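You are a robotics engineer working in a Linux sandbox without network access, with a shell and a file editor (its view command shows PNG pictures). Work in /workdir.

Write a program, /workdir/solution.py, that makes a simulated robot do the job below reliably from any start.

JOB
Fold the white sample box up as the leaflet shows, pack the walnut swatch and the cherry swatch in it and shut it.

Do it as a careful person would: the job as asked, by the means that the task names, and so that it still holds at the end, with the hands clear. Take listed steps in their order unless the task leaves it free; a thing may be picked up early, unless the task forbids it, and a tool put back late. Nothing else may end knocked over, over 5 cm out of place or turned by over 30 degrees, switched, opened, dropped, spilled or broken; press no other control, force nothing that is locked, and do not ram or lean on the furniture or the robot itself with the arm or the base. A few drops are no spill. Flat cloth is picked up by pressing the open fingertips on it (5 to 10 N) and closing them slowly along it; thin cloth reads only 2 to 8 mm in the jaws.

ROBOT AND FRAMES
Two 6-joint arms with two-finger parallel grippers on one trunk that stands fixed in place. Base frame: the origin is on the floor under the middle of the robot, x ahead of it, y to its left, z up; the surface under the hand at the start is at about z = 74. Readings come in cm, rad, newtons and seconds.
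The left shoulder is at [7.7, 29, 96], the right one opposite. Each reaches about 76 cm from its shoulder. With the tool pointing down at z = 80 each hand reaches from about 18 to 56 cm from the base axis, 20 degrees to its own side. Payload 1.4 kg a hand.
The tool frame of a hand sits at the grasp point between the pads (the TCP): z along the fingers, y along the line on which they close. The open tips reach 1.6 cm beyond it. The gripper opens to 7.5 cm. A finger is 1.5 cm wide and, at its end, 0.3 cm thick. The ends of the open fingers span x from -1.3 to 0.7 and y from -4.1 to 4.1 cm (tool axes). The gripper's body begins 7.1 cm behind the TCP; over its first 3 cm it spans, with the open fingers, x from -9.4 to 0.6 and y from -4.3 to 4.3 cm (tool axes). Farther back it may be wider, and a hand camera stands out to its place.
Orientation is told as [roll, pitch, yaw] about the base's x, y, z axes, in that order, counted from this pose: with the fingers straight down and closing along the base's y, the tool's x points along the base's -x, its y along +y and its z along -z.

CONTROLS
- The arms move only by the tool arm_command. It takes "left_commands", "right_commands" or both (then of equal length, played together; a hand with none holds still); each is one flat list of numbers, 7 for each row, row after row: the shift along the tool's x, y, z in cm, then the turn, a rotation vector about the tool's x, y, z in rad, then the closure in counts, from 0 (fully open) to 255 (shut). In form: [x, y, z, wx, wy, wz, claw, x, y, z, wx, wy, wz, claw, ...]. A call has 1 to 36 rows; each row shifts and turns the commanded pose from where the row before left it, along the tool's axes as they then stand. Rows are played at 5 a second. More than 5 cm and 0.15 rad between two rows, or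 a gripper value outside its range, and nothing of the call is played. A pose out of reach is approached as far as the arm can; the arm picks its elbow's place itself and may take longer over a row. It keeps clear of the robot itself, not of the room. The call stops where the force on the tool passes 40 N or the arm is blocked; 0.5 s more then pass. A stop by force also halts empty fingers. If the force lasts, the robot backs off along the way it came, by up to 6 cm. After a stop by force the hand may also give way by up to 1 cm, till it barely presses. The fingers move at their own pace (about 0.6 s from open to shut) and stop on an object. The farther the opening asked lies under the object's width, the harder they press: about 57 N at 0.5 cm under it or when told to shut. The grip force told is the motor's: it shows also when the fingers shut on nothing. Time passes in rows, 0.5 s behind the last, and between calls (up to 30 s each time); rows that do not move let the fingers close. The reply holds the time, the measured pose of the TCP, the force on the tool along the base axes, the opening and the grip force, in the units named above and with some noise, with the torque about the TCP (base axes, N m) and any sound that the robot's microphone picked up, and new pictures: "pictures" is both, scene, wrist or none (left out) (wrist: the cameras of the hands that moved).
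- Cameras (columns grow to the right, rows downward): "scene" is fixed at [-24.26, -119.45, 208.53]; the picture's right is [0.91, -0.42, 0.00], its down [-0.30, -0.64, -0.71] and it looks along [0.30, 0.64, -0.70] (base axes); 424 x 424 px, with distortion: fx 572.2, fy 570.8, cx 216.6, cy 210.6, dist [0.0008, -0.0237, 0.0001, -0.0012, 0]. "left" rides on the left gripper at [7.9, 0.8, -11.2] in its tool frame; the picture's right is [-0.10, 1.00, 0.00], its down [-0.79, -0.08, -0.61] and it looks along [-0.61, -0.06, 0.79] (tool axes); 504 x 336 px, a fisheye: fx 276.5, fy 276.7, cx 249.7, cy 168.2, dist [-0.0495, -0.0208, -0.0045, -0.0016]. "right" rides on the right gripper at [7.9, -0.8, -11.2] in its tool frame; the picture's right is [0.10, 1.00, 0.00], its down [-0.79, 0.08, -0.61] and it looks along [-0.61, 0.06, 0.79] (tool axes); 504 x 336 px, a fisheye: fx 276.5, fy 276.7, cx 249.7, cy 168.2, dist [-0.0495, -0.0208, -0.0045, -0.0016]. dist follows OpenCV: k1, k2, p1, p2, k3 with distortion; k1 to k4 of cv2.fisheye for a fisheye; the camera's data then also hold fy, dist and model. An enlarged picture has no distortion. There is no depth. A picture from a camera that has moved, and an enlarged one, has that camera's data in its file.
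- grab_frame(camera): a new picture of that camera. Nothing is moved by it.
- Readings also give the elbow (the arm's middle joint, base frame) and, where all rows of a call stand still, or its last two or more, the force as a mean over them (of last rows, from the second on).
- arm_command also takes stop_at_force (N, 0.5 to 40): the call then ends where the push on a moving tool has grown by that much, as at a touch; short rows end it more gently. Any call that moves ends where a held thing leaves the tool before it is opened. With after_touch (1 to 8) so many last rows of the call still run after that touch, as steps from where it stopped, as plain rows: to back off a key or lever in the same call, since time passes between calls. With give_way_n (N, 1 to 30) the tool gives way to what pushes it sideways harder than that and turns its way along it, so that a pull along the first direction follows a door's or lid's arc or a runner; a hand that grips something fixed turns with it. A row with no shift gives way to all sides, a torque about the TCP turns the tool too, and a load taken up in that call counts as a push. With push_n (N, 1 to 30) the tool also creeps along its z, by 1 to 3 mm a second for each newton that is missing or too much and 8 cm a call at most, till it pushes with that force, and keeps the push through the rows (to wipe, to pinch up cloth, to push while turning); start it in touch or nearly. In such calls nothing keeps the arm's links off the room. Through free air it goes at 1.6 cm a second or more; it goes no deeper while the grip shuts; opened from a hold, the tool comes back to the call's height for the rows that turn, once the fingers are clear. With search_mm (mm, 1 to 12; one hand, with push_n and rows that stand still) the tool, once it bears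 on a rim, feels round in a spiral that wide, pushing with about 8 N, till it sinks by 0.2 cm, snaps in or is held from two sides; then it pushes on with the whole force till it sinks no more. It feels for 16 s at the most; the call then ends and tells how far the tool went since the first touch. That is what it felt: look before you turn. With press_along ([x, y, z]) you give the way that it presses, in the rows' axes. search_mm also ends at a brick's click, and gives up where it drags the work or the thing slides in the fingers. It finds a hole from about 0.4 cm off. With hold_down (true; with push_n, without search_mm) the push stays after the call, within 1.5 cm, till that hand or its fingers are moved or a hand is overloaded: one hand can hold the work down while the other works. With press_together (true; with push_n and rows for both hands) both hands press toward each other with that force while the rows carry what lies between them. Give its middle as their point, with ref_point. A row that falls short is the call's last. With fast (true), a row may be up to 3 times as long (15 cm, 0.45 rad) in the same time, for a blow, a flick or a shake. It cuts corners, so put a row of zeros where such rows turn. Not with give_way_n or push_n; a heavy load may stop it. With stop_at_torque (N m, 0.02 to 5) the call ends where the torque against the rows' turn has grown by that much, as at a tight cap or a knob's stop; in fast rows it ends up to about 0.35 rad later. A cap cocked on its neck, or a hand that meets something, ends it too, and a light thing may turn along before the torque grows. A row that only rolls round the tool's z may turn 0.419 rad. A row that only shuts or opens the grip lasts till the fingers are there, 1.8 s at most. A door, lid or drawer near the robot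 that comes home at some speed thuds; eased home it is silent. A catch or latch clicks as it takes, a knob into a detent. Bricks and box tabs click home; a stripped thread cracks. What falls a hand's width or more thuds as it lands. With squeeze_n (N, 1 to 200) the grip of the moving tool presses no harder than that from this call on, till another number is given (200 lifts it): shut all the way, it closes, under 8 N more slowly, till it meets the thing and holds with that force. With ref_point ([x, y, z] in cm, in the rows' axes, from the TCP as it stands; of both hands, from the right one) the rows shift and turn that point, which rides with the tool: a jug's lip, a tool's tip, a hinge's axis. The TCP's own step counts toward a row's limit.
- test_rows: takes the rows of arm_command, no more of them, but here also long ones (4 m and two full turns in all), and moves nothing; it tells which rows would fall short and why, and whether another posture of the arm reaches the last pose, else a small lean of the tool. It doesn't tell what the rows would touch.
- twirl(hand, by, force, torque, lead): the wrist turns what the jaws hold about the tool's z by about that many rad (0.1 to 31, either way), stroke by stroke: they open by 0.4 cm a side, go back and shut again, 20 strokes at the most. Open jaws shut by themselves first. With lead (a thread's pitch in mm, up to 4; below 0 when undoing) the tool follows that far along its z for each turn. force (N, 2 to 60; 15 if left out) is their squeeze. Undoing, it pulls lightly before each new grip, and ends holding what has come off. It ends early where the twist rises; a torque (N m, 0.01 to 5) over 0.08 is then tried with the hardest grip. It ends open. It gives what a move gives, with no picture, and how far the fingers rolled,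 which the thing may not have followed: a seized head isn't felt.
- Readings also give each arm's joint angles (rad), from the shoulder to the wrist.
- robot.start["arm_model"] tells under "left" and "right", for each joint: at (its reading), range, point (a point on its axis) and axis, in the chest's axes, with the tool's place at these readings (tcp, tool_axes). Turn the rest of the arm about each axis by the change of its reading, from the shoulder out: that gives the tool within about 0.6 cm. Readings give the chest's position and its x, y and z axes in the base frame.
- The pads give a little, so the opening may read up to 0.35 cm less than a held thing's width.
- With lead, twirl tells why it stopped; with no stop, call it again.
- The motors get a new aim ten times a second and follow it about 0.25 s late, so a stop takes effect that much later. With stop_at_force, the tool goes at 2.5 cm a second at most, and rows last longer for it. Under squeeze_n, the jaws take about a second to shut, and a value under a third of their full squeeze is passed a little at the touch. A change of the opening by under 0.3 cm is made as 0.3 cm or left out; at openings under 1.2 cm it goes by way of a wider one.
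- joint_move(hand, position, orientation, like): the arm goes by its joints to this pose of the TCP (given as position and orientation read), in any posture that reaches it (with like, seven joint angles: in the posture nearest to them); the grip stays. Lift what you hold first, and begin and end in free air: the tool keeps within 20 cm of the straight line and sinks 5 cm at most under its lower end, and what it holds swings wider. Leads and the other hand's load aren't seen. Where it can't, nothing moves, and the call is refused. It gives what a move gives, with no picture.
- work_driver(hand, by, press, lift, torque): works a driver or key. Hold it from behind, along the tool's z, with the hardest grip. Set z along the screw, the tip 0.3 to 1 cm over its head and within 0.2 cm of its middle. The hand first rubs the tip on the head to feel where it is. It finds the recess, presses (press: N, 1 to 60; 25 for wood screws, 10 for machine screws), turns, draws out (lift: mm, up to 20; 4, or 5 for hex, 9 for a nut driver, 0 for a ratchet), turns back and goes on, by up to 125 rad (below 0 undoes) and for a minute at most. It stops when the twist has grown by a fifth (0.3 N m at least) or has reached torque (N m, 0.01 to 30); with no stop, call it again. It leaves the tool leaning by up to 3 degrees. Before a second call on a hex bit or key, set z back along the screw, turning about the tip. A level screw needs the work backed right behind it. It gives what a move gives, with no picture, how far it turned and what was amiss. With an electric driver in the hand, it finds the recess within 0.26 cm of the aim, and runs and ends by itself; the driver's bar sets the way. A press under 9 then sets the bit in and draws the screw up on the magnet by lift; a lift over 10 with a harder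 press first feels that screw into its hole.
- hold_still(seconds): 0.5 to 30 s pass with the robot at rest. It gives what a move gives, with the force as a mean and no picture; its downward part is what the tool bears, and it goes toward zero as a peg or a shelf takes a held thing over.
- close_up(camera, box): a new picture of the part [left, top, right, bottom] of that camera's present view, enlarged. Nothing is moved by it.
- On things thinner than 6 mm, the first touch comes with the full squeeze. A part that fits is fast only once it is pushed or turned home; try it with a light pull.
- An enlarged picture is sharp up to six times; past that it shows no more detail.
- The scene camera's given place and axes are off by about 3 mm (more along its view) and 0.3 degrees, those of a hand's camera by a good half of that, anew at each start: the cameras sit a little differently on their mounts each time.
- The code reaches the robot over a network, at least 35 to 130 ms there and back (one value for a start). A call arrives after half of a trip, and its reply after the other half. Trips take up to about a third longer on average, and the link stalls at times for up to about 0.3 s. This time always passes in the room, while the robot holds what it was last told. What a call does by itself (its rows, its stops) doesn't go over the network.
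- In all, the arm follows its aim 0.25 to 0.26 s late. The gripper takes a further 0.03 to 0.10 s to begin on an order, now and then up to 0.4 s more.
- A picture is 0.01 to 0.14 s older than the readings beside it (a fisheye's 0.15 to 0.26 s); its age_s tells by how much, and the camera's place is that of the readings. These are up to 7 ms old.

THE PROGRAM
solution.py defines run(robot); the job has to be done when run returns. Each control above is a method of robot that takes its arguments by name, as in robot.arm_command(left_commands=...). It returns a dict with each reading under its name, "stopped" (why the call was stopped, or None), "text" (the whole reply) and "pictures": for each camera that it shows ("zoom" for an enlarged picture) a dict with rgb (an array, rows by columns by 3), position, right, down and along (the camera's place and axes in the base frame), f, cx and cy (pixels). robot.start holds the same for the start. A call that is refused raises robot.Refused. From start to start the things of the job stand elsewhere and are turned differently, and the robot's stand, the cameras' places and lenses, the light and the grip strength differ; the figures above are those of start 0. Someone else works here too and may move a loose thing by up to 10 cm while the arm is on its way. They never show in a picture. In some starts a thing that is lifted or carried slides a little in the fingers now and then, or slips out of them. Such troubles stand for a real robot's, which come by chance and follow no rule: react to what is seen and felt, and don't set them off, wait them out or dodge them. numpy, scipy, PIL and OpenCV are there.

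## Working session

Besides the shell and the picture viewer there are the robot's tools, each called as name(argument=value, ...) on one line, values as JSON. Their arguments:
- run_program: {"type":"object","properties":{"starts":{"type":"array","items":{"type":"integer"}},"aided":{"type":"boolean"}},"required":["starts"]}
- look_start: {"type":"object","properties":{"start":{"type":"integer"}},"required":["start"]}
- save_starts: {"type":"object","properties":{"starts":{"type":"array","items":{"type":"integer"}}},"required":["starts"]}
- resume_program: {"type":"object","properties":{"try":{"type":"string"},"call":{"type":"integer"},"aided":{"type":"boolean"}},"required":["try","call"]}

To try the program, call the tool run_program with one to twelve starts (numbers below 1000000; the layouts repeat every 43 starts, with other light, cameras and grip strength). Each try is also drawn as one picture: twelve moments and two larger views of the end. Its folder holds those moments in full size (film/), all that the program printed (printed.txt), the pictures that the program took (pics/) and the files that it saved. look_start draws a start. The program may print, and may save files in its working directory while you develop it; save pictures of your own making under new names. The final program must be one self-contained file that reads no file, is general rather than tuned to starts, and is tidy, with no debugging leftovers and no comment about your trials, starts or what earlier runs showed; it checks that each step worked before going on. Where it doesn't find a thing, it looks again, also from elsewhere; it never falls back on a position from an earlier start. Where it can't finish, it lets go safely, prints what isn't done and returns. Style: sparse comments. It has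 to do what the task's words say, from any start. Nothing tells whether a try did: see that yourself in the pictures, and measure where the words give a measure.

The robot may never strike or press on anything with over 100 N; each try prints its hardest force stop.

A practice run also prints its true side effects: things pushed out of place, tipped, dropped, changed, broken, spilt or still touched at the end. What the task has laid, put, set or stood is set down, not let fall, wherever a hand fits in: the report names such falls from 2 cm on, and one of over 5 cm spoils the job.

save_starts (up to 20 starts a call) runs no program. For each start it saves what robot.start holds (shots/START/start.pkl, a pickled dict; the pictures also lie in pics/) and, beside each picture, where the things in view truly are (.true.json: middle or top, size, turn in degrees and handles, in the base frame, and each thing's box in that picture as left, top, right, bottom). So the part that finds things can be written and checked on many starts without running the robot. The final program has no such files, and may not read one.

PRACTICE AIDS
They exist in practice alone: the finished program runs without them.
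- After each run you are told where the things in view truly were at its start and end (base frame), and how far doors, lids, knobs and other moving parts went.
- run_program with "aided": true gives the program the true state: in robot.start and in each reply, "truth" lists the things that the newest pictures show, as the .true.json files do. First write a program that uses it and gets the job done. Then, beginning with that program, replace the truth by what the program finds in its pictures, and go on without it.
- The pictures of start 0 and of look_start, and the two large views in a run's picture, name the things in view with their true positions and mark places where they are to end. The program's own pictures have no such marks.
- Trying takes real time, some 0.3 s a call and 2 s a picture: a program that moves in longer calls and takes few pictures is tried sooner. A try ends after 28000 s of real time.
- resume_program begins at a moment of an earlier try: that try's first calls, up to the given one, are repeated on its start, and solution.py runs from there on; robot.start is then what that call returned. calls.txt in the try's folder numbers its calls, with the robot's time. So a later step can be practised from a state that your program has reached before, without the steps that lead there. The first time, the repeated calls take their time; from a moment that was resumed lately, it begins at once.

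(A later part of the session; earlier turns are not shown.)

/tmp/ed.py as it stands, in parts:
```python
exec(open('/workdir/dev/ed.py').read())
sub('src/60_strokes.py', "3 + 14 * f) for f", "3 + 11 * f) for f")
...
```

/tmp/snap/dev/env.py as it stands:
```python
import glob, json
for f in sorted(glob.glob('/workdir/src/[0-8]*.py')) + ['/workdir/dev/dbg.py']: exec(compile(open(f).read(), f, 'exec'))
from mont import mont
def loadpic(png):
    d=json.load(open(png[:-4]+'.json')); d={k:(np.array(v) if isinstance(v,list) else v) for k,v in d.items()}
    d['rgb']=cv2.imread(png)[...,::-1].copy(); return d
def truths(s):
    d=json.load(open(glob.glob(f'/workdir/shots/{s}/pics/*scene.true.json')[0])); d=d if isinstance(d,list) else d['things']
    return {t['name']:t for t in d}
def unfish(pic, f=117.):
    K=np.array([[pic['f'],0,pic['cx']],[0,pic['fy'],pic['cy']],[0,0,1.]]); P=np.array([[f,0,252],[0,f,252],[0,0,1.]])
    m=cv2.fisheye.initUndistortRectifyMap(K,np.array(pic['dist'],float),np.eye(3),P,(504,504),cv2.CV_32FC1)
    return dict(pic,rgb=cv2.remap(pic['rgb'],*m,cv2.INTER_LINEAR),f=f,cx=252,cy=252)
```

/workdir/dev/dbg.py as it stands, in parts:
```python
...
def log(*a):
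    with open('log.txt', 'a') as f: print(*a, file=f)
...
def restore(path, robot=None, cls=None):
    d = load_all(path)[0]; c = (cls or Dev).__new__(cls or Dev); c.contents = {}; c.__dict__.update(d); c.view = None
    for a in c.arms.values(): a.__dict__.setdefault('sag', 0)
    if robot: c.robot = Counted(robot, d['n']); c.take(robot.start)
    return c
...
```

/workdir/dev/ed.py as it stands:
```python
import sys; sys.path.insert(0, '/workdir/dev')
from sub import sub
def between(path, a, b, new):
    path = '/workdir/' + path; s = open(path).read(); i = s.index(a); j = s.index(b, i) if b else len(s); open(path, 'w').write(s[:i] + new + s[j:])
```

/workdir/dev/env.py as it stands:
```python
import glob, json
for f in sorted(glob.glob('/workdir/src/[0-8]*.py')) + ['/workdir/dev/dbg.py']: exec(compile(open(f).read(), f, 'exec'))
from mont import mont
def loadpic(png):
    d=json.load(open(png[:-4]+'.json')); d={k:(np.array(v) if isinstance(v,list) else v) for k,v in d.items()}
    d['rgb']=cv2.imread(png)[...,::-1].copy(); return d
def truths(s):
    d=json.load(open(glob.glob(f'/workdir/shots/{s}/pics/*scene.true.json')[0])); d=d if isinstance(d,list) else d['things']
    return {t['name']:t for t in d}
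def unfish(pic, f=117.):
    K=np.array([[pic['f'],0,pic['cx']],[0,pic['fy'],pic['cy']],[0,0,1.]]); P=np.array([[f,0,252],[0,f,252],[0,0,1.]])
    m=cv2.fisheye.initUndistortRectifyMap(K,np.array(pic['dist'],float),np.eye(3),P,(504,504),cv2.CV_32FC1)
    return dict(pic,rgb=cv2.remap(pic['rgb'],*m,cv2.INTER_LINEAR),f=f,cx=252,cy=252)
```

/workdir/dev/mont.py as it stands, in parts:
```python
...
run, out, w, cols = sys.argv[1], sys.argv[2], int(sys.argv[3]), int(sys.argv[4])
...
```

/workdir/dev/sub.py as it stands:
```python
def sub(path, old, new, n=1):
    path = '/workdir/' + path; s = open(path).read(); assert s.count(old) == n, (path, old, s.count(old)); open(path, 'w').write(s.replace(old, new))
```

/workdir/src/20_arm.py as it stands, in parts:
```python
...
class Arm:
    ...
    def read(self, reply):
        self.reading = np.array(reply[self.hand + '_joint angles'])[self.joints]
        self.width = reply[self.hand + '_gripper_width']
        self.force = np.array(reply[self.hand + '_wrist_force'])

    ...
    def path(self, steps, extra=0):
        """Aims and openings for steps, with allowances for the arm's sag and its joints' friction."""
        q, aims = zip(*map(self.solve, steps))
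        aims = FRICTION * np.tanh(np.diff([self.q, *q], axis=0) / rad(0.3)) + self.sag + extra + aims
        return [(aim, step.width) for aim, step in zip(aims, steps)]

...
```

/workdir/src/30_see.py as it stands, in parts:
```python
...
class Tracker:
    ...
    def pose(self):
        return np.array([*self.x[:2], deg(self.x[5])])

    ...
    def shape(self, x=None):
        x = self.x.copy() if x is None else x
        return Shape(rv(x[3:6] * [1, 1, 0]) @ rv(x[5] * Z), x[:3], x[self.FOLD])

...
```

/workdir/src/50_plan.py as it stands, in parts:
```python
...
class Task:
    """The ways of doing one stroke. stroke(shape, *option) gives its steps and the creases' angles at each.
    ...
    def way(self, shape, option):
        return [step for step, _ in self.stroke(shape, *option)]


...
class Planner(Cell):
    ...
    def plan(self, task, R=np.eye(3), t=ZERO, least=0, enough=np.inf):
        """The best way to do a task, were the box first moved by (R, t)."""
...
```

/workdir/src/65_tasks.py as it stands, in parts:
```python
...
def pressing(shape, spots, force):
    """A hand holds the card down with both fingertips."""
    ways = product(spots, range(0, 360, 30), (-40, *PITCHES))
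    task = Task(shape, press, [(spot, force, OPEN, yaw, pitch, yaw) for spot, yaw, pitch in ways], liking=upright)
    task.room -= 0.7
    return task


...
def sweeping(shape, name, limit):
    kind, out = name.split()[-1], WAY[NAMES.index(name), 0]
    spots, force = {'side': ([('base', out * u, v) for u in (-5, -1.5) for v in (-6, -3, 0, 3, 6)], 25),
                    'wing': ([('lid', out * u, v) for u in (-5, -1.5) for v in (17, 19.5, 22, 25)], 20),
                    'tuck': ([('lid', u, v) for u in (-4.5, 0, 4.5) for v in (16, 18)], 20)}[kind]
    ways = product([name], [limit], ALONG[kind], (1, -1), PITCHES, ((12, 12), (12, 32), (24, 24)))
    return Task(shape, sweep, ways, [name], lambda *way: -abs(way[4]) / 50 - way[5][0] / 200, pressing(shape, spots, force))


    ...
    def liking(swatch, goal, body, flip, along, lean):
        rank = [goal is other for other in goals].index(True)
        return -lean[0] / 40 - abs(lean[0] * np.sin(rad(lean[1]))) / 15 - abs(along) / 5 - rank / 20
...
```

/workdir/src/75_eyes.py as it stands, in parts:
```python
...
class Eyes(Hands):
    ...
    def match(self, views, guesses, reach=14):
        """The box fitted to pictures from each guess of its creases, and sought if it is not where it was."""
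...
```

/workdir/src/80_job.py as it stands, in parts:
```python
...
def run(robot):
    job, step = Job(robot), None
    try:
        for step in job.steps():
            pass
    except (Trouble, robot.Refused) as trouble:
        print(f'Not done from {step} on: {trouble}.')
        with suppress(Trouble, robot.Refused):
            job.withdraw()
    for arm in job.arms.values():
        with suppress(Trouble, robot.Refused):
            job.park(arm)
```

```bash
cd /workdir && sed -n 90,140p dev/dbg.py | cut -c1-220; cat > dev/alt.py <<'EOF'
exec(open('dev/env.py').read())
import glob, re
for p in sorted(sum((glob.glob('runs/%s/log.txt'%g) for g in sys.argv[1:]),[])):
    d=os.path.dirname(p)
    for l in open(p,errors='ignore'):
        m=re.match(r'#(\d+) CARRY_OVER near wing: (left|right) (.*) merit (\S+)',l)
        if m:
            n=int(m[1]); sts=sorted(int(os.path.basename(f)[:-4]) for f in glob.glob(d+'/st/*.pkl')); k=max(s for s in sts if s<=n)
            c=restore('%s/st/%d.pkl'%(d,k)); shape=c.box.shape(); task=sweeping(shape,'near wing',180); base=task.liking.copy(); out=[]
            for pen in (0,0.4,5):
                task.liking=base-pen*np.array([o[5]==(12,32) for o in task.options]); pl=c.plan(task)
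                out.append('%s %s %.2f'%(pl.arm and pl.arm.hand[0],pl.option and pl.option[2:],pl.merit))
            print(d[5:],c.box.pose.round(),' | '.join(out),flush=True); break
EOF
export OMP_NUM_THREADS=1 OPENBLAS_NUM_THREADS=1; timeout 500 python3 - '083*' '085*' '077*' < dev/alt.py
```

```text
        B = c.box.shape().R[0]; _, _, pts, ax = arm.fk(arm.q); at = arm.where(step.point); W = np.array([70, 130, 100, 10, 10, 10]); t = truth(c.reply).get('white sample box')
        F = np.linalg.lstsq(cross(ax, at - pts) / W[:, None], (arm.aim - arm.reading) * SERVO / W, rcond=None)[0]
        ch = {k: v for k, v in c.T.items() if abs(v - c.__dict__.setdefault('shown', {}).get(k, 0)) > 1}; c.shown.update(ch)
        log('      #%d %s at %s lag %s F %s ff %s w%.1f' % (c.robot.n, arm.hand[0], local(c, at).round(1), (lag @ B).round(1), (F @ B).round(0), (step.force @ B).round(0), arm.width), ' '.join('%s=%.0f' % (ABBR[k], v) fo
    def carry(c, swatch, goals, least):
        log('#%d CARRY' % c.robot.n, swatch.pose, 'shade %.2f' % swatch.shade, '->', goals[0][0] if goals else None); out = Job.carry(c, swatch, goals, least); log('   to', out); return out
    def note(c, swatch): log('   note', swatch.pose, 'shade %.2f' % swatch.shade); Job.note(c, swatch)
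    def nudge(c, swatch): log('   NUDGE'); return Job.nudge(c, swatch)
    def find_swatches(c, *a, **k): Job.find_swatches(c, *a, **k); c.trace_done()
    def slide(c, way, angle): log('  #%d slide' % c.robot.n, way, '%.0f' % angle); return Job.slide(c, way, angle)
    def stages(c):
        w = lambda lines, names: lambda: c.work(lines, names)
        return dict(survey=c.survey, clear=lambda: c.clear(-25), inner=w(c.front_chores, ['inner']), sides=w(c.flap_chores, SIDES), ears=lambda: c.finish(c.ear_chores, EARS), front=w(c.front_chores, ['front wall']),
                    wings=lambda: c.finish(c.flap_chores, WINGS + ['tuck']), back=w(c.lid_chores, ['back wall']), pack=c.pack, lid=w(c.lid_chores, ['lid']))
def restore(path, robot=None, cls=None):
    d = load_all(path)[0]; c = (cls or Dev).__new__(cls or Dev); c.contents = {}; c.__dict__.update(d); c.view = None
    for a in c.arms.values(): a.__dict__.setdefault('sag', 0)
    if robot: c.robot = Counted(robot, d['n']); c.take(robot.start)
    return c
def drive(c, first='survey', last='lid'):
    S = c.stages(); names = list(S); t0 = time.time()
    try:
        for k in names[names.index(first):names.index(last) + 1]: log('== %s (real %.0f s, cpu %.0f s)' % (k, time.time() - t0, time.process_time())); S[k]()
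        log('FINISHED', c.state()); print('finished')
    except (Trouble, c.robot.Refused) as e:
        log('GAVE UP in', k, repr(e), c.state()); print('gave up in', k, e); c.withdraw()
    for arm in c.arms.values(): c.park(arm)
    log('END', c.state())
def find_state(robot):
    """The saved state whose last reply is robot.start."""
    import glob
    key = (robot.start['time_s'], tuple(robot.start['left_position']), tuple(robot.start['right_position'])); best = None
    for p in open('/workdir/dev/resume.txt').read().split():
        r = load_all('/workdir/runs/%s/st/%s.pkl' % tuple(p.split('@')[:2]))[0]['reply']
        d = abs(r['time_s'] - key[0]) / 30 + norm(np.subtract(r['left_position'], key[1])) + norm(np.subtract(r['right_position'], key[2]))
        if best is None or d < best[0]: best = d, p
    log('resuming', best); run, n, *stages = best[1].split('@')
    return restore('/workdir/runs/%s/st/%s.pkl' % (run, n), robot), stages
077_start45 [43. -6. -3.] r (19.3, 1, 28, (24, 24)) 1.33 | r (19.3, 1, 28, (24, 24)) 1.33 | r (19.3, 1, 28, (24, 24)) 1.33
077_start47 [ 48. -10.  26.] r (21, -1, -14, (12, 12)) 1.18 | r (21, -1, -14, (12, 12)) 1.18 | r (21, -1, -14, (12, 12)) 1.18
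077_start49 [40.  2. -3.] r (19.3, 1, 28, (12, 32)) 0.68 | r (19.3, 1, 28, (12, 32)) 0.68 | r (21, 1, 28, (12, 12)) 0.46
077_start51 [42. -6. -3.] r (19.3, 1, 14, (24, 24)) 1.17 | r (19.3, 1, 14, (24, 24)) 1.17 | r (19.3, 1, 14, (24, 24)) 1.17
077_start53 [47. -3. 12.] r (19.3, 1, 14, (12, 32)) 1.50 | r (19.3, 1, 14, (24, 24)) 1.36 | r (19.3, 1, 14, (24, 24)) 1.36
077_start55 [43. -1.  2.] r (19.3, 1, 28, (24, 24)) 1.40 | r (19.3, 1, 28, (24, 24)) 1.40 | r (19.3, 1, 28, (24, 24)) 1.40
077_start56 [ 46. -10.  27.] r (22.8, -1, -28, (12, 12)) 1.24 | r (22.8, -1, -28, (12, 12)) 1.24 | r (22.8, -1, -28, (12, 12)) 1.24
077_start58 [43. -5. -1.] r (19.3, 1, 14, (24, 24)) 1.35 | r (19.3, 1, 14, (24, 24)) 1.35 | r (19.3, 1, 14, (24, 24)) 1.35
077_start59 [43. -6. -1.] r (19.3, 1, 14, (12, 32)) 1.29 | r (19.3, 1, 14, (24, 24)) 1.32 | r (19.3, 1, 14, (24, 24)) 1.32
077_start86 [43. -6.  1.] r (19.3, 1, 14, (12, 32)) 1.50 | r (19.3, 1, 14, (24, 24)) 1.50 | r (19.3, 1, 14, (24, 24)) 1.50
083_start111 [42. -5.  3.] r (19.3, 1, 14, (12, 32)) 1.50 | r (19.3, 1, 14, (12, 32)) 1.50 | r (19.3, 1, 28, (12, 12)) 0.76
085_start138 [43. -5. -1.] r (19.3, 1, 14, (12, 32)) 1.44 | r (19.3, 1, 14, (24, 24)) 1.31 | r (19.3, 1, 14, (24, 24)) 1.31
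085_start181 [ 37. -10. -16.] l (24.5, 1, 0, (12, 32)) 0.79 | r (19.3, 1, 28, (24, 24)) 1.33 | r (19.3, 1, 28, (24, 24)) 1.33
085_start224 [ 38.  -9. -17.] l (24.5, 1, 0, (12, 32)) 0.78 | r (19.3, 1, 28, (24, 24)) 1.17 | r (19.3, 1, 28, (24, 24)) 1.17
085_start267 [ 37.  -9. -17.] l (24.5, 1, 0, (12, 32)) 0.78 | r (19.3, 1, 28, (24, 24)) 1.16 | r (19.3, 1, 28, (24, 24)) 1.16
085_start95 [ 38.  -9. -18.] l (24.5, 1, 0, (12, 32)) 0.78 | r (19.3, 1, 28, (24, 24)) 1.10 | r (19.3, 1, 28, (24, 24)) 1.10
```

```bash
cd /workdir && python3 - <<'EOF'
exec(open('/workdir/dev/ed.py').read())
sub('src/65_tasks.py', """    return Task(shape, sweep, ways, [name], lambda *way: -abs(way[4]) / 50 - way[5][0] / 200, pressing(shape, spots, force))
""", """
    def liking(name, limit, along, body, pitch, leans):
        return -abs(pitch) / 50 - leans[0] / 200 - (leans[1] - leans[0]) / 50 * (name == 'near wing')
    return Task(shape, sweep, ways, [name], liking, pressing(shape, spots, force))
""")
sub('src/80_job.py', """    except (Trouble, robot.Refused) as trouble:
        print(f'Not done from {step} on: {trouble}.')
""", """    except Exception as trouble:
        print(f'Not done from {step} on: {trouble}.')
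""")
EOF
grep -h "TROUBLE" runs/083*/log.txt runs/085*/log.txt | cut -c1-150 | head -50; for r in runs/085*; do echo $r; grep -n "CARRY_OVER front\|TROUBLE\|ROLL_OVER" $r/log.txt | cut -c1-170 | head -12; done
```

```text
#399 TROUBLE Trouble('the card does not give way') t=629 front=90 top=99 inner=38 FS=90 FFE=90 FBE=90 NS=90 NFE=90 NBE=88 (40.1, 10.7, 74.1, 3.0, 0)
#358 TROUBLE Trouble('the card does not give way') t=627 front=69 top=95 inner=13 FS=90 FFE=88 FBE=91 NS=90 NFE=88 NBE=87 (35.7, 7.6, 74.1, 17.0, 0)
#392 TROUBLE Trouble('the card does not give way') t=682 front=82 top=90 inner=20 FS=90 FFE=91 FBE=91 NS=90 NFE=90 NBE=87 (35.4, 8.4, 74.1, 17.0, 0)
#423 TROUBLE Trouble('the card does not give way') t=728 front=76 top=79 inner=36 FS=92 FFE=104 FBE=91 NS=92 NFE=104 NBE=87 (35.2, 8.6, 74.1, 17.0, 0)
#519 TROUBLE Trouble('the card does not give way') t=881 front=89 top=80 inner=88 FS=91 FFE=90 FBE=91 NS=91 NFE=90 NBE=87 (37.0, 9.3, 74.1, 17.0, 0)
#554 TROUBLE Trouble('the card does not give way') t=938 front=91 top=2 inner=124 FS=92 FFE=101 FBE=91 NS=91 NFE=99 NBE=87 (37.2, 9.4, 74.1, 17.0, 0)
#31 TROUBLE Trouble('a swatch was missed') t=67  (38.3, 18.9, 74.1, -5.0, 0)
#343 TROUBLE Trouble('the card does not give way') t=585 inner=12 FS=87 FFE=89 FBE=90 NS=92 NFE=94 NBE=87 (41.3, 6.7, 74.1, -18.0, 0)
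#472 TROUBLE Trouble('the card does not give way') t=775 front=91 top=99 inner=39 FS=91 FFE=93 FBE=90 NS=91 NFE=93 NBE=87 (40.9, 8.8, 74.1, -28.0, 0)
#371 TROUBLE Trouble('the card does not give way') t=588 front=91 top=99 inner=16 FS=90 FFE=90 FBE=88 NS=90 NFE=90 NBE=89 (38.0, -1.5, 74.1, 3.0, 0)
#683 TROUBLE Trouble('the card does not give way') t=1079 front=91 inner=128 FS=92 FFE=98 FBE=87 NS=91 NFE=97 NBE=89 (38.2, 6.2, 74.1, 7.0, 0)
#173 TROUBLE Trouble('an arm was stopped') t=308 inner=11 FS=93 FFE=-42 FBE=-42 NS=135 NFE=-28 NBE=-22 (35.2, 5.7, 74.1, -27.0, 0)
#405 TROUBLE Trouble('an arm was stopped') t=654 inner=11 FS=92 FFE=90 FBE=83 NS=89 NFE=88 NBE=87 (39.2, 9.3, 74.1, -4.0, 0)
#466 TROUBLE Trouble('the card does not give way') t=735 front=89 top=98 inner=15 FS=91 FFE=91 FBE=83 NS=91 NFE=93 NBE=87 (39.3, 10.7, 74.1, -4.0, 0)
#498 TROUBLE Trouble('the card does not give way') t=784 front=74 top=94 inner=12 FS=91 FFE=91 FBE=83 NS=90 NFE=91 NBE=87 (39.4, 12.2, 74.1, -4.0, 0)
#527 TROUBLE Trouble('the card does not give way') t=827 front=91 top=99 inner=50 FS=91 FFE=91 FBE=83 NS=91 NFE=91 NBE=87 (39.4, 12.3, 74.1, -4.0, 0)
#573 TROUBLE Trouble('the card does not give way') t=909 front=81 top=87 inner=23 FS=92 FFE=103 FBE=83 NS=92 NFE=104 NBE=87 (37.1, 13.4, 74.1, -3.0, 0
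#494 TROUBLE Trouble('the card does not give way') t=827 front=90 top=99 inner=48 FS=91 FFE=90 FBE=87 NS=91 NFE=90 NBE=89 (38.5, 11.5, 74.1, 0.0, 0)
#604 TROUBLE Trouble('the card does not give way') t=991 front=65 top=95 inner=14 FS=90 FFE=89 FBE=87 NS=90 NFE=89 NBE=89 (38.5, 15.8, 74.1, 1.0, 0)
#1022 TROUBLE Trouble('SABOTAGE') t=1690 front=89 top=94 inner=85 back=90 lid=63 tuck=54 FS=90 FFE=90 FBE=90 FW=92 NS=90 NFE=90 NBE=90 NW=89 (40.0, -1
#551 TROUBLE Trouble('the card does not give way') t=864 front=90 top=98 inner=31 FS=90 FFE=91 FBE=87 NS=91 NFE=91 NBE=88 (43.1, 8.7, 74.1, -15.0, 0)
#381 TROUBLE Trouble('the card does not give way') t=645 front=90 top=99 inner=41 FS=90 FFE=90 FBE=88 NS=90 NFE=90 NBE=90 (37.8, 5.7, 74.1, 2.0, 0)
#689 TROUBLE Trouble('the card does not give way') t=1129 front=84 top=70 inner=59 FS=92 FFE=94 FBE=88 NS=92 NFE=94 NBE=90 (39.3, 9.9, 74.1, 3.0, 0)
#410 TROUBLE Trouble('the card does not give way') t=665 front=91 top=99 inner=43 FS=90 FFE=92 FBE=88 NS=90 NFE=91 NBE=89 (40.8, 9.6, 74.1, 1.0, 0)
#597 TROUBLE Trouble('the card does not give way') t=959 front=75 top=77 inner=39 FS=90 FFE=89 FBE=88 NS=90 NFE=89 NBE=88 (41.2, 17.5, 74.1, 0.0, 0)
#365 TROUBLE Trouble('the card does not give way') t=606 front=91 top=98 inner=16 FS=90 FFE=90 FBE=90 NS=90 NFE=90 NBE=90 (35.3, 6.1, 74.1, 14.0, 0)
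#529 TROUBLE Trouble('the card does not give way') t=867 front=89 top=98 inner=60 FS=90 FFE=90 FBE=90 NS=90 NFE=90 NBE=90 (33.5, 13.9, 74.1, 15.0, 0)
#677 TROUBLE Trouble('an arm was stopped') t=1115 front=50 top=36 inner=79 FS=89 FFE=89 FBE=90 NS=91 NFE=89 NBE=89 (33.0, 18.5, 74.1, 13.0, 0)
#396 TROUBLE Trouble('the card does not give way') t=650 front=90 top=99 inner=37 FS=90 FFE=90 FBE=89 NS=90 NFE=90 NBE=88 (41.1, 9.8, 74.1, 2.0, 0)
#428 TROUBLE Trouble('the card does not give way') t=695 front=73 top=93 inner=15 FS=90 FFE=89 FBE=89 NS=90 NFE=89 NBE=88 (41.3, 11.0, 74.1, 2.0, 0)
#459 TROUBLE Trouble('the card does not give way') t=735 front=91 top=98 inner=18 FS=90 FFE=90 FBE=89 NS=90 NFE=90 NBE=87 (41.4, 11.3, 74.1, 2.0, 0)
#497 TROUBLE Trouble('the card does not give way') t=789 front=81 top=90 inner=20 FS=92 FFE=100 FBE=89 NS=92 NFE=100 NBE=87 (41.2, 10.3, 74.1, 1.0, 0)
#532 TROUBLE Trouble('the card does not give way') t=838 front=79 top=91 inner=18 FS=92 FFE=89 FBE=89 NS=90 NFE=89 NBE=87 (41.3, 11.6, 74.1, 1.0, 0)
#560 TROUBLE Trouble('the card does not give way') t=875 front=90 top=99 inner=46 FS=92 FFE=90 FBE=89 NS=91 NFE=91 NBE=87 (41.4, 11.8, 74.1, 1.0, 0)
#590 TROUBLE Trouble('the card does not give way') t=918 front=89 top=98 inner=53 FS=92 FFE=90 FBE=89 NS=90 NFE=90 NBE=87 (41.3, 12.2, 74.1, 1.0, 0)
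#33 TROUBLE Trouble('an arm was stopped') t=68  (40.9, 9.3, 74.1, -18.0, 0)
#367 TROUBLE Trouble('the card does not give way') t=565 front=91 top=99 inner=40 FS=91 FFE=93 FBE=90 NS=91 NFE=93 NBE=87 (40.8, 6.2, 74.1, -18.0, 0)
#331 TROUBLE Trouble('an arm was stopped') t=536 inner=11 FS=89 FFE=84 FBE=91 NS=91 NFE=89 NBE=88 (38.4, 2.1, 74.1, -1.0, 0)
#269 TROUBLE Trouble('the card does not give way') t=420 inner=12 FS=88 FFE=85 FBE=91 NS=92 NFE=94 NBE=88 (40.4, 6.2, 74.1, -16.0, 0)
#334 TROUBLE Trouble('an arm was stopped') t=524 inner=12 FS=88 FFE=85 FBE=91 NS=91 NFE=90 NBE=88 (44.1, 5.8, 74.1, -15.0, 0)
#426 TROUBLE Trouble('an arm was stopped') t=696 front=89 top=91 inner=88 FS=90 FFE=90 FBE=88 NS=90 NFE=90 NBE=88 NW=57 (38.8, -9.0, 74.2, -18.0, 0)
#373 TROUBLE Trouble('an arm was stopped') t=582 inner=12 FS=87 FFE=85 FBE=89 NS=91 NFE=86 NBE=89 (44.0, 6.1, 74.1, -27.0, 0)
runs/085_start138
240:#323 CARRY_OVER front wall: right (0, -1, 0) merit 1.07 help (('base', 0, 5.5), 25, 0.0, 315, 35, -90)
245:#331 TROUBLE Trouble('an arm was stopped') t=536 inner=11 FS=89 FFE=84 FBE=91 NS=91 NFE=89 NBE=88 (38.4, 2.1, 74.1, -1.0, 0)
248:#341 CARRY_OVER front wall: right (0, -1, 14) merit 1.30 help (('base', 0, 5.5), 25, 0.0, 315, 35, -90)
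270:#370 ROLL_OVER front wall: right (0, -1, 0, np.False_) merit 1.17 help (('base', 0, 5.5), 25, 0.0, 315, 35, -90)
runs/085_start181
205:#281 CARRY_OVER front wall: right (0, -1, 0) merit 1.50 help (('base', 0, 5.5), 25, 0.0, 270, 35, -90)
223:#306 ROLL_OVER front wall: right (0, -1, 0, np.False_) merit 1.18 help (('base', 0, 5.5), 25, 0.0, 270, 35, -90)
runs/085_start224
205:#269 TROUBLE Trouble('the card does not give way') t=420 inner=12 FS=88 FFE=85 FBE=91 NS=92 NFE=94 NBE=88 (40.4, 6.2, 74.1, -16.0, 0)
239:#327 CARRY_OVER front wall: right (0, -1, 14) merit 1.50 help (('base', 0, 5.5), 25, 0.0, 315, 35, -90)
244:#334 TROUBLE Trouble('an arm was stopped') t=524 inner=12 FS=88 FFE=85 FBE=91 NS=91 NFE=90 NBE=88 (44.1, 5.8, 74.1, -15.0, 0)
247:#344 CARRY_OVER front wall: right (2.2, -1, 14) merit 1.36 help (('base', 0, 5.5), 25, 0.0, 315, 35, -90)
266:#370 ROLL_OVER front wall: right (0, -1, 0, np.False_) merit 1.07 help (('base', 0, 5.5), 25, 0.0, 270, 35, -90)
runs/085_start267
196:#278 CARRY_OVER front wall: right (0, -1, 0) merit 1.50 help (('base', 0, 5.5), 25, 0.0, 270, 35, -90)
216:#305 ROLL_OVER front wall: right (0, -1, 0, np.False_) merit 1.17 help (('base', 0, 5.5), 25, 0.0, 270, 35, -90)
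306:#426 TROUBLE Trouble('an arm was stopped') t=696 front=89 top=91 inner=88 FS=90 FFE=90 FBE=88 NS=90 NFE=90 NBE=88 NW=57 (38.8, -9.0, 74.2, -18.0, 0)
runs/085_start95
267:#366 CARRY_OVER front wall: right (0, -1, 0) merit 1.49 help (('base', 0, 5.5), 25, 0.0, 270, 35, -90)
272:#373 TROUBLE Trouble('an arm was stopped') t=582 inner=12 FS=87 FFE=85 FBE=89 NS=91 NFE=86 NBE=89 (44.0, 6.1, 74.1, -27.0, 0)
275:#383 CARRY_OVER front wall: right (-2.2, -1, 0) merit 1.48 help (('base', 0, 5.5), 25, 0.0, 270, 35, -90)
291:#406 ROLL_OVER front wall: right (0, 1, 0, np.False_) merit 0.93 help (('base', 0, 5.5), 25, 0.0, 315, 35, -90)
```

```bash
cd /workdir && sed -n 238,250p runs/085_start138/log.txt | cut -c1-260; echo; sed -n 237,249p runs/085_start224/log.txt | cut -c1-260; echo; sed -n 265,277p runs/085_start95/log.txt | cut -c1-260; echo; sed -n 198,207p runs/085_start224/log.txt | cut -c1-260; echo; grep -B6 "#405 TROUBLE" runs/083*/log.txt | cut -c1-260
```

```text
  #323 look r 179/14 err(-1.2 -0.4 -0) 
#323 = t=520 inner=11 FS=89 FFE=84 FBE=91 NS=91 NFE=89 NBE=88 (38.4, 2.1, 74.2, -1.0, 0) | est err(-1.2 -0.4 -0) 
#323 CARRY_OVER front wall: right (0, -1, 0) merit 1.07 help (('base', 0, 5.5), 25, 0.0, 315, 35, -90)
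  #326 look l 210/36 err(-1.2 -0.3 -1) 
      #327 l at [-0.2  5.6  0.9] lag [ 0.2 -0.2  0.1] F [-0. -1. -2.] ff [0. 0. 0.] w0.0  (38.4, 2.1, -1.0)
  #330 look r 203/28 err(-1.0 -0.2 -0) 
   !! #331 arm_command stopped in row 2 (right hand): the force on the tool passed its limit at 40 N (the readings are from after the stop); the commanded pose is now the measured one
#331 TROUBLE Trouble('an arm was stopped') t=536 inner=11 FS=89 FFE=84 FBE=91 NS=91 NFE=89 NBE=88 (38.4, 2.1, 74.1, -1.0, 0)
  #341 NARROW front [ 0.  1. 12.] true [ 0.  0. 11.] eye [ 0.  6. 23.] 358/17 258/128* 203/178*
#341 = t=550 inner=11 FS=89 FFE=84 FBE=91 NS=90 NFE=89 NBE=88 (38.5, 2.2, 74.2, -1.0, 0) | est err(-0.9 -0.5 -0) 
#341 CARRY_OVER front wall: right (0, -1, 14) merit 1.30 help (('base', 0, 5.5), 25, 0.0, 315, 35, -90)
  #343 look l 211/37 err(-1.0 -0.3 -1) 
      #344 l at [-0.2  5.3  0.9] lag [ 0.3 -0.   0.1] F [-0. -1. -0.] ff [0. 0. 0.] w0.0  (38.5, 2.2, -1.0)

  #327 NARROW FFE [86.] true [85.] eye [-10.  -2.  24.] 500/30 420/51* 433/78*
== front (real 809 s, cpu 63 s)
#327 CARRY_OVER front wall: right (0, -1, 14) merit 1.50 help (('base', 0, 5.5), 25, 0.0, 315, 35, -90)
  #329 look l 210/44 err(-1.1 -0.5 -1) 
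      #330 l at [0.  5.6 0.7] lag [ 0.2 -0.1  0.2] F [ 0. -1. -1.] ff [0. 0. 0.] w0.0  (44.1, 5.9, -15.0)
  #333 look r 267/28 err(-1.0 -0.5 -1) 
   !! #334 arm_command stopped in row 2 (right hand): the force on the tool passed its limit at 40 N (the readings are from after the stop); the commanded pose is now the measured one
#334 TROUBLE Trouble('an arm was stopped') t=524 inner=12 FS=88 FFE=85 FBE=91 NS=91 NFE=90 NBE=88 (44.1, 5.8, 74.1, -15.0, 0)
  #344 NARROW front [ 1.  0. 15.] true [ 0.  0. 12.] eye [-4.  5. 22.] 384/10 289/115* 232/165*
#344 = t=538 inner=12 FS=88 FFE=85 FBE=91 NS=91 NFE=90 NBE=88 (44.2, 5.9, 74.1, -15.0, 0) | est err(-1.1 -0.6 -1) 
#344 CARRY_OVER front wall: right (2.2, -1, 14) merit 1.36 help (('base', 0, 5.5), 25, 0.0, 315, 35, -90)
  #346 look l 207/51 err(-1.2 -0.6 -1) 
      #347 l at [-0.1  5.7  1. ] lag [ 0.1 -0.2 -0. ] F [ 0. -1. -1.] ff [0. 0. 0.] w0.0  (44.2, 5.9, -15.0)

  #366 NARROW FFE [88.] true [85.] eye [-11.  -5.  24.] 502/66 444/78* 457/100*
== front (real 867 s, cpu 70 s)
#366 CARRY_OVER front wall: right (0, -1, 0) merit 1.49 help (('base', 0, 5.5), 25, 0.0, 270, 35, -90)
  #368 look l 131/97 err(-1.2 -0.3 -1) NFE=90/86
      #369 l at [0.  5.5 0.7] lag [ 0.2 -0.   0.3] F [-0. -1. -0.] ff [0. 0. 0.] w0.0  (44.0, 6.2, -27.0)
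  #372 look r 217/24 err(-1.1 -0.3 -1) NFE=90/86
   !! #373 arm_command stopped in row 2 (right hand): the force on the tool passed its limit at 40 N (the readings are from after the stop); the commanded pose is now the measured one
#373 TROUBLE Trouble('an arm was stopped') t=582 inner=12 FS=87 FFE=85 FBE=89 NS=91 NFE=86 NBE=89 (44.0, 6.1, 74.1, -27.0, 0)
  #383 NARROW front [ 1.  0. 13.] true [ 0.  0. 12.] eye [ 1.  6. 22.] 333/54 223/169* 175/215*
#383 = t=595 inner=12 FS=87 FFE=85 FBE=89 NS=91 NFE=86 NBE=89 (44.1, 6.0, 74.1, -27.0, 0) | est err(-1.1 -0.5 -1) NFE=90/86
#383 CARRY_OVER front wall: right (-2.2, -1, 0) merit 1.48 help (('base', 0, 5.5), 25, 0.0, 270, 35, -90)
  #385 look l 128/105 UNSOUND err(-1.2 -0.4 -1) NFE=90/86
      #386 l at [-0.3  5.3  1. ] lag [0.3 0.2 0. ] F [ 0. -0. -0.] ff [0. 0. 0.] w0.0  (44.1, 6.0, -27.0)

      #263 r at [-14.   -9.8   1.1] lag [ 0.2 -0.1  0.3] F [-0. -1.  1.] ff [0. 0. 0.] w6.6  (40.4, 6.2, -16.0)
      #264 r at [-13.9 -10.    1.3] lag [0.  0.2 0.1] F [ 1. -2.  6.] ff [0. 0. 0.] w6.6  (40.4, 6.2, -16.0)
      #265 r at [-11.  -11.8   1.5] lag [-0.5  0.1 -0.1] F [ 0. -1.  4.] ff [ 2. -1. -0.] w6.6 NFE=-11 (40.4, 6.2, -16.0)
      #266 r at [ -8.5 -11.8   1.6] lag [-0.5 -0.2 -0.2] F [ 0. -0.  1.] ff [2. 0. 0.] w6.0 NFE=19 (40.4, 6.2, -16.0)
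      #267 r at [-6.1 -9.6  1.8] lag [-0.  -0.7 -0.4] F [-0.  0.  0.] ff [ 1.  1. -0.] w4.4 NFE=68 (40.4, 6.2, -16.0)
      #268 r at [-5.6 -8.4  1.6] lag [ 0.3  0.3 -0.2] F [ 0.  1. -1.] ff [-0.  2.  0.] w3.5 NFE=94 NS=92 (40.4, 6.2, -16.0)
      #269 r at [-6.4 -9.2  1.4] lag [0.5 3.5 0. ] F [-0.  7. -8.] ff [-1.  1. -0.] w3.6  (40.4, 6.2, -16.0)
#269 TROUBLE Trouble('the card does not give way') t=420 inner=12 FS=88 FFE=85 FBE=91 NS=92 NFE=94 NBE=88 (40.4, 6.2, 74.1, -16.0, 0)
  #277 NARROW NFE [53. 90.] true [50. 90.] eye [-14.   3.  27.] 734/43 742/34 712/79* 693/85*
  #281 NARROW NFE [51. 91.] true [50. 90.] eye [ -2. -18.  24.] 672/29 672/29 614/76* 592/88*

runs/083_start109/log.txt-== front (real 1223 s, cpu 105 s)
runs/083_start109/log.txt-#398 CARRY_OVER front wall: right (0, -1, 0) merit 1.43 help (('base', 0, 5.5), 25, 0.0, 270, 35, -90)
runs/083_start109/log.txt-  #400 look l 186/69 err(0.0 0.5 1) 
runs/083_start109/log.txt-      #401 l at [-0.2  5.4  0.8] lag [0.3 0.1 0.2] F [ 0. -0. -1.] ff [0. 0. 0.] w0.0 NS=89 (39.2, 9.4, -4.0)
runs/083_start109/log.txt-  #404 look r 191/43 err(0.4 0.6 2) 
runs/083_start109/log.txt-   !! #405 arm_command stopped in row 2 (right hand): the force on the tool passed its limit at 40 N (the readings are from after the stop); the commanded pose is now the measured one
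runs/083_start109/log.txt:#405 TROUBLE Trouble('an arm was stopped') t=654 inner=11 FS=92 FFE=90 FBE=83 NS=89 NFE=88 NBE=87 (39.2, 9.3, 74.1, -4.0, 0)
```

```bash
cd /workdir && cat src/75_eyes.py | head -150; sed -n 150,220p src/40_cell.py
```

```text
# Looking

class Swatch:
    def __init__(self, pose, floor, shade):
        self.pose, self.floor, self.shade = pose, floor, shade

    @property
    def block(self):
        return np.array([*self.pose[:2], self.floor + SWATCH[2] / 2]), SWATCH / 2, turn(Z, self.pose[2])


def swatch_border(pose, floor):
    return oblong(*SWATCH[:2])[0] @ turn(Z, pose[2]).T + [*pose[:2], floor]


def evidence(box):
    return box.found - 1.5 * box.missed


def sound(box, odds=1.3):
    return box.found > 40 and box.found > odds * box.missed


class Eyes(Hands):
    fresh = False  # nothing has touched the box since it was last seen as a whole

    def fit(self, views, folds, pose=None):
        box = self.box.fitted(views[0], folds, pose)
        for view in views[1:]:
            found, missed = box.found, box.missed
            box = box.fitted(view, {name: box.angle(name) for name in folds}, sigma=3)
            box.found, box.missed = box.found + found, box.missed + missed
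        return box

    def match(self, views, guesses, reach=14):
        """The box fitted to pictures from each guess of its creases, and sought if it is not where it was."""
        fits = [self.fit(views, folds) for folds in guesses]
        best = max(fits, key=evidence)
        for i, folds in enumerate(guesses if reach and best.found < 2.5 * best.missed else ()):
            self.box.place(views[0], self.box.x)
            pose, _ = search(views[:1], box_rim(self.box.shape().folded(folds)), paler, self.box.pose, reach, 36, 0.4)
            moved = self.fit(views, folds, pose)
            if sound(moved) and evidence(moved) > max(evidence(fits[i]), 0) + 30:
                fits[i] = moved
        return fits

    def look(self, arm, folds={}, reach=14):
        self.view = self.snap(arm)
        box, = self.match([self.view], [folds], reach)
        self.trace_look(self.view, box, [folds])  # DEV
        if sound(box):
            self.adopt(box)
        self.box.place(self.view, self.box.x)
        return box

    def wood(self, view):
        """The table's colour in a view."""
        grid = np.stack(np.meshgrid(np.arange(18., 80, 2), np.arange(-50., 50, 2), [self.table]), -1).reshape(-1, 3)
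        colours = view.colours(grid[None, self.inland(grid) > 2])[0]
        tone = colours[:, 2] - colours[:, 0]
        return np.nanmedian(colours[tone <= np.nanpercentile(tone, 40)], 0)

    def suggest(self, view, box, guesses):
        """Angles of the guessed creases that put card where a view is white, and cut edges or table where it is brown."""
        names, starts, view = list(guesses[0]), np.array([list(folds.values()) for folds in guesses]), deepcopy(view)
        box.place(view, box.x)
        for swatch in self.swatches:
            view.blank_out(*swatch.block)
        shape, eye, moving = box.shape(), view.eye, CARRIED[[NAMES.index(name) for name in names]].any(0)
        rim = np.flatnonzero(moving[EDGE_PANEL])[::4]
        swept = np.vstack([shape.folded(dict(zip(names, angles))).edge(rim, 0 * rim)[0]
                           for angles in self.random.uniform(starts.min(0) - 15, starts.max(0) + 15, (60, len(names)))])
        within = np.zeros(view.tone.shape, np.uint8)
        cv2.fillConvexPoly(within, cv2.convexHull(view.project(swept)[0].clip(-999, 1999).astype(np.int32)), 1)
        pixels = np.argwhere(cv2.dilate(within, np.ones((9, 9))) & np.isfinite(view.tone))
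        chosen = tuple(self.random.permutation(pixels)[:9000].T)
        rays = view.rays[chosen] @ view.M.T
        area = (view.project(swept.mean(0))[1] / view.f) ** 2 * max(len(pixels) / 9000, 1)
        faces = view.colours(shape.edge(RIM, 0 * RIM)[0][None] * 0.8 + 0.2 * shape.t[0])[0]
        card, wood = np.nanpercentile(faces[:, 2] - faces[:, 0], 60), self.wood(view) @ [-1, 0, 1]
        brown = np.nan_to_num((card - view.tone) / max(card - wood, 0.15))
        brown = np.clip(1.6 * brown + cv2.morphologyEx(brown, cv2.MORPH_TOPHAT, np.ones((5, 5))) - 0.55, 0, 1)[chosen]
        ground = eye + rays * ((self.table - eye[2]) / np.minimum(rays[:, 2], -0.01))[:, None]
        leaflet = block_gap(with_radii(np.linspace(ground, (ground + eye) / 2, 8, axis=1), 0), *self.things['leaflet'])
        bare = (1 - brown) * (self.inland(ground) > 1) * (ground[:, 0] > 19) * (leaflet > 1.5)
        still = shape.cast(eye, rays, ~moving)

        def misfit(angles):
            first, cut = shape.folded(dict(zip(names, angles))).cast(eye, rays, moving, still)
            return area * np.where(np.isinf(first), bare, np.abs(cut - brown)).sum()
        return [dict(zip(names, angles)) for angles in likeliest(misfit, starts, self.random)]

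    def confirm(self, arm):
        """Check from where a hand is that the box still stands as planned with."""
        before = self.box.pose
        self.box.may_have_moved(0.3, 1)
        box = self.look(arm)
        if norm((self.box.pose - before) * [1, 1, 0.2]) > 2 or box.missed > max(box.found, 30) and not self.fresh:
            raise Trouble('the box is not where it was')

    def peer(self, target, tried, names=(), distance=27):
        """Bring a camera to a place apart from the tried ones where it sees a point and these creases; gives its arm."""
        shapes, choices = self.shapes(), []
        task = Task(shapes[0], gaze, product([target], distance + np.array([0, -5, 6]), range(-120, 121, 30), (0, 15, 30, 45)))
        task.room = np.min([card_room(task.steps, {0: shape}, ()) - 1 for shape in shapes], 0)
        eyes = task.steps.tcp[:, 0] + task.steps.R[:, 0] @ [7.9, 0, -11.2]
        merits = [(shapes[0].insight(eye, target, names) if names else 0) - abs(far - distance) / 8 - lean / 60
                  - max(16 - shapes[0].gap(with_radii(eye[None], 0)), 0) / 3 - sum(max(3 - norm(eye - e) / 6, 0) for e in tried)
                  for eye, (_, far, _, lean) in zip(eyes, task.options)]
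        for arm in self.arms.values():
            good, room, _ = self.rate(arm, task)
            for i in good[room > 0.9]:
                step, = task.way(shapes[0], task.options[i])
                choices.append((0.4 * norm(arm.solve(step)[0] - arm.q) - merits[i], i, arm.hand, step))
        for _, i, hand, step in sorted(choices)[:4]:
            tried.append(eyes[i])
            self.let_go(*self.arms.values())
            with suppress(Trouble):
                self.park(self.other(self.arms[hand]))
                self.reach(self.arms[hand], step, wait=2)
                return self.arms[hand]

    def locate(self, arm=None):
        """Find the box again: from where a hand is, else from better places."""
        self.box.may_have_moved(0.4, 1.5)
        self.fresh, tried = False, []
        if not arm or not sound(self.look(arm), 2.5):
            for distance in (27, 27, 33, 33, 33):
                if (arm := self.peer(self.box.shape().t[0], tried, distance=distance)) and sound(self.look(arm)):
                    self.fresh = True
                    return
            raise Trouble('the box cannot be made out')

    def inspect(self, *guesses):
        """Find out where the box is and which guess of some creases holds, from as many places as it takes."""
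        names, tried, self.fresh = list(guesses[0]), [], False
        guesses = self.doubts = [{name: folds[name] for name in names} for folds in guesses]
        scores = 25.0 * (np.arange(len(guesses)) == 0)
        self.box.expect({name: angle for name in NAMES if abs(angle := self.box.angle(name)) > 20}, 1.2)
        self.box.expect(guesses[0], 5)
        for attempt, distance in enumerate((27, 27, 27, 33, 33, 33)):
            shape = self.box.shape()
            middle = np.mean([shape.at(name, *np.mean(BLANK[name][3][0], 0)) for name in names], 0)
            if not (arm := self.peer(0.75 * middle + 0.25 * shape.t[0], tried, names, distance)):
                continue
            self.box.may_have_moved(0.4, 1.5)
            views = self.snap(arm), self.snap(arm, NARROW)
            fits = self.match(views, guesses)
            best = max(fits, key=evidence)
            surprise = best.shape().differs(fits[0].shape())
            near = min(trees[k], key=lambda n: norm(n[0] - q))
            if not free(near[0], q):
                continue
            trees[k].append((q, near))
            across = min(trees[1 - k], key=lambda n: norm(n[0] - q))
            if free(q, across[0]):
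                halves = [[], []]
                for half, node in ((halves[k], trees[k][-1]), (halves[1 - k], across)):
                    while node:
                        half.append(node[0])
                        node = node[1]
                path, short = halves[0][::-1] + halves[1], []
                while len(path) > 1:
                    j = next(j for j in range(len(path) - 1, 0, -1) if j == 1 or free(path[0], path[j]))
                    path = path[j:]
                    short.append(path[0])
                return short
        return None

    def travel(self, arm, goal, width=None, wait=1):
        for caution in (4, 1.5, 0):
            if path := self.route(arm, goal, arm.width if width is None else width, caution):
                break
        else:
            raise Trouble(f'no free way for the {arm.hand} arm')
        self.move({arm: [(q, width) for q in path]}, wait=wait)
        self.resume(arm)
        arm.sag = 0

    def snap(self, arm, box=WIDE):
        other = self.other(arm)
        picture = self.robot.close_up(camera=arm.hand, box=box)['pictures']['zoom']
        view = View(picture, other.balls(other.q)[len(HAND):])
        p, R = read_pose(self.reply, arm.hand)
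        view.arm, view.q, view.mount = arm, arm.q - arm.offset, (R.T @ (view.eye - p), R.T @ view.M)
        self.box.place(view, self.box.x)
        return view

    def adopt(self, box):
        self.box = box
        for swatch, place in self.contents.items():
            swatch.pose = box.pose + turn(Z, box.pose[2]) @ place
            self.things[swatch] = swatch.block
        for arm in self.arms.values():
            own = box.x[box.own(arm)]
            arm.offset = own[:6] + own[6:12]
```

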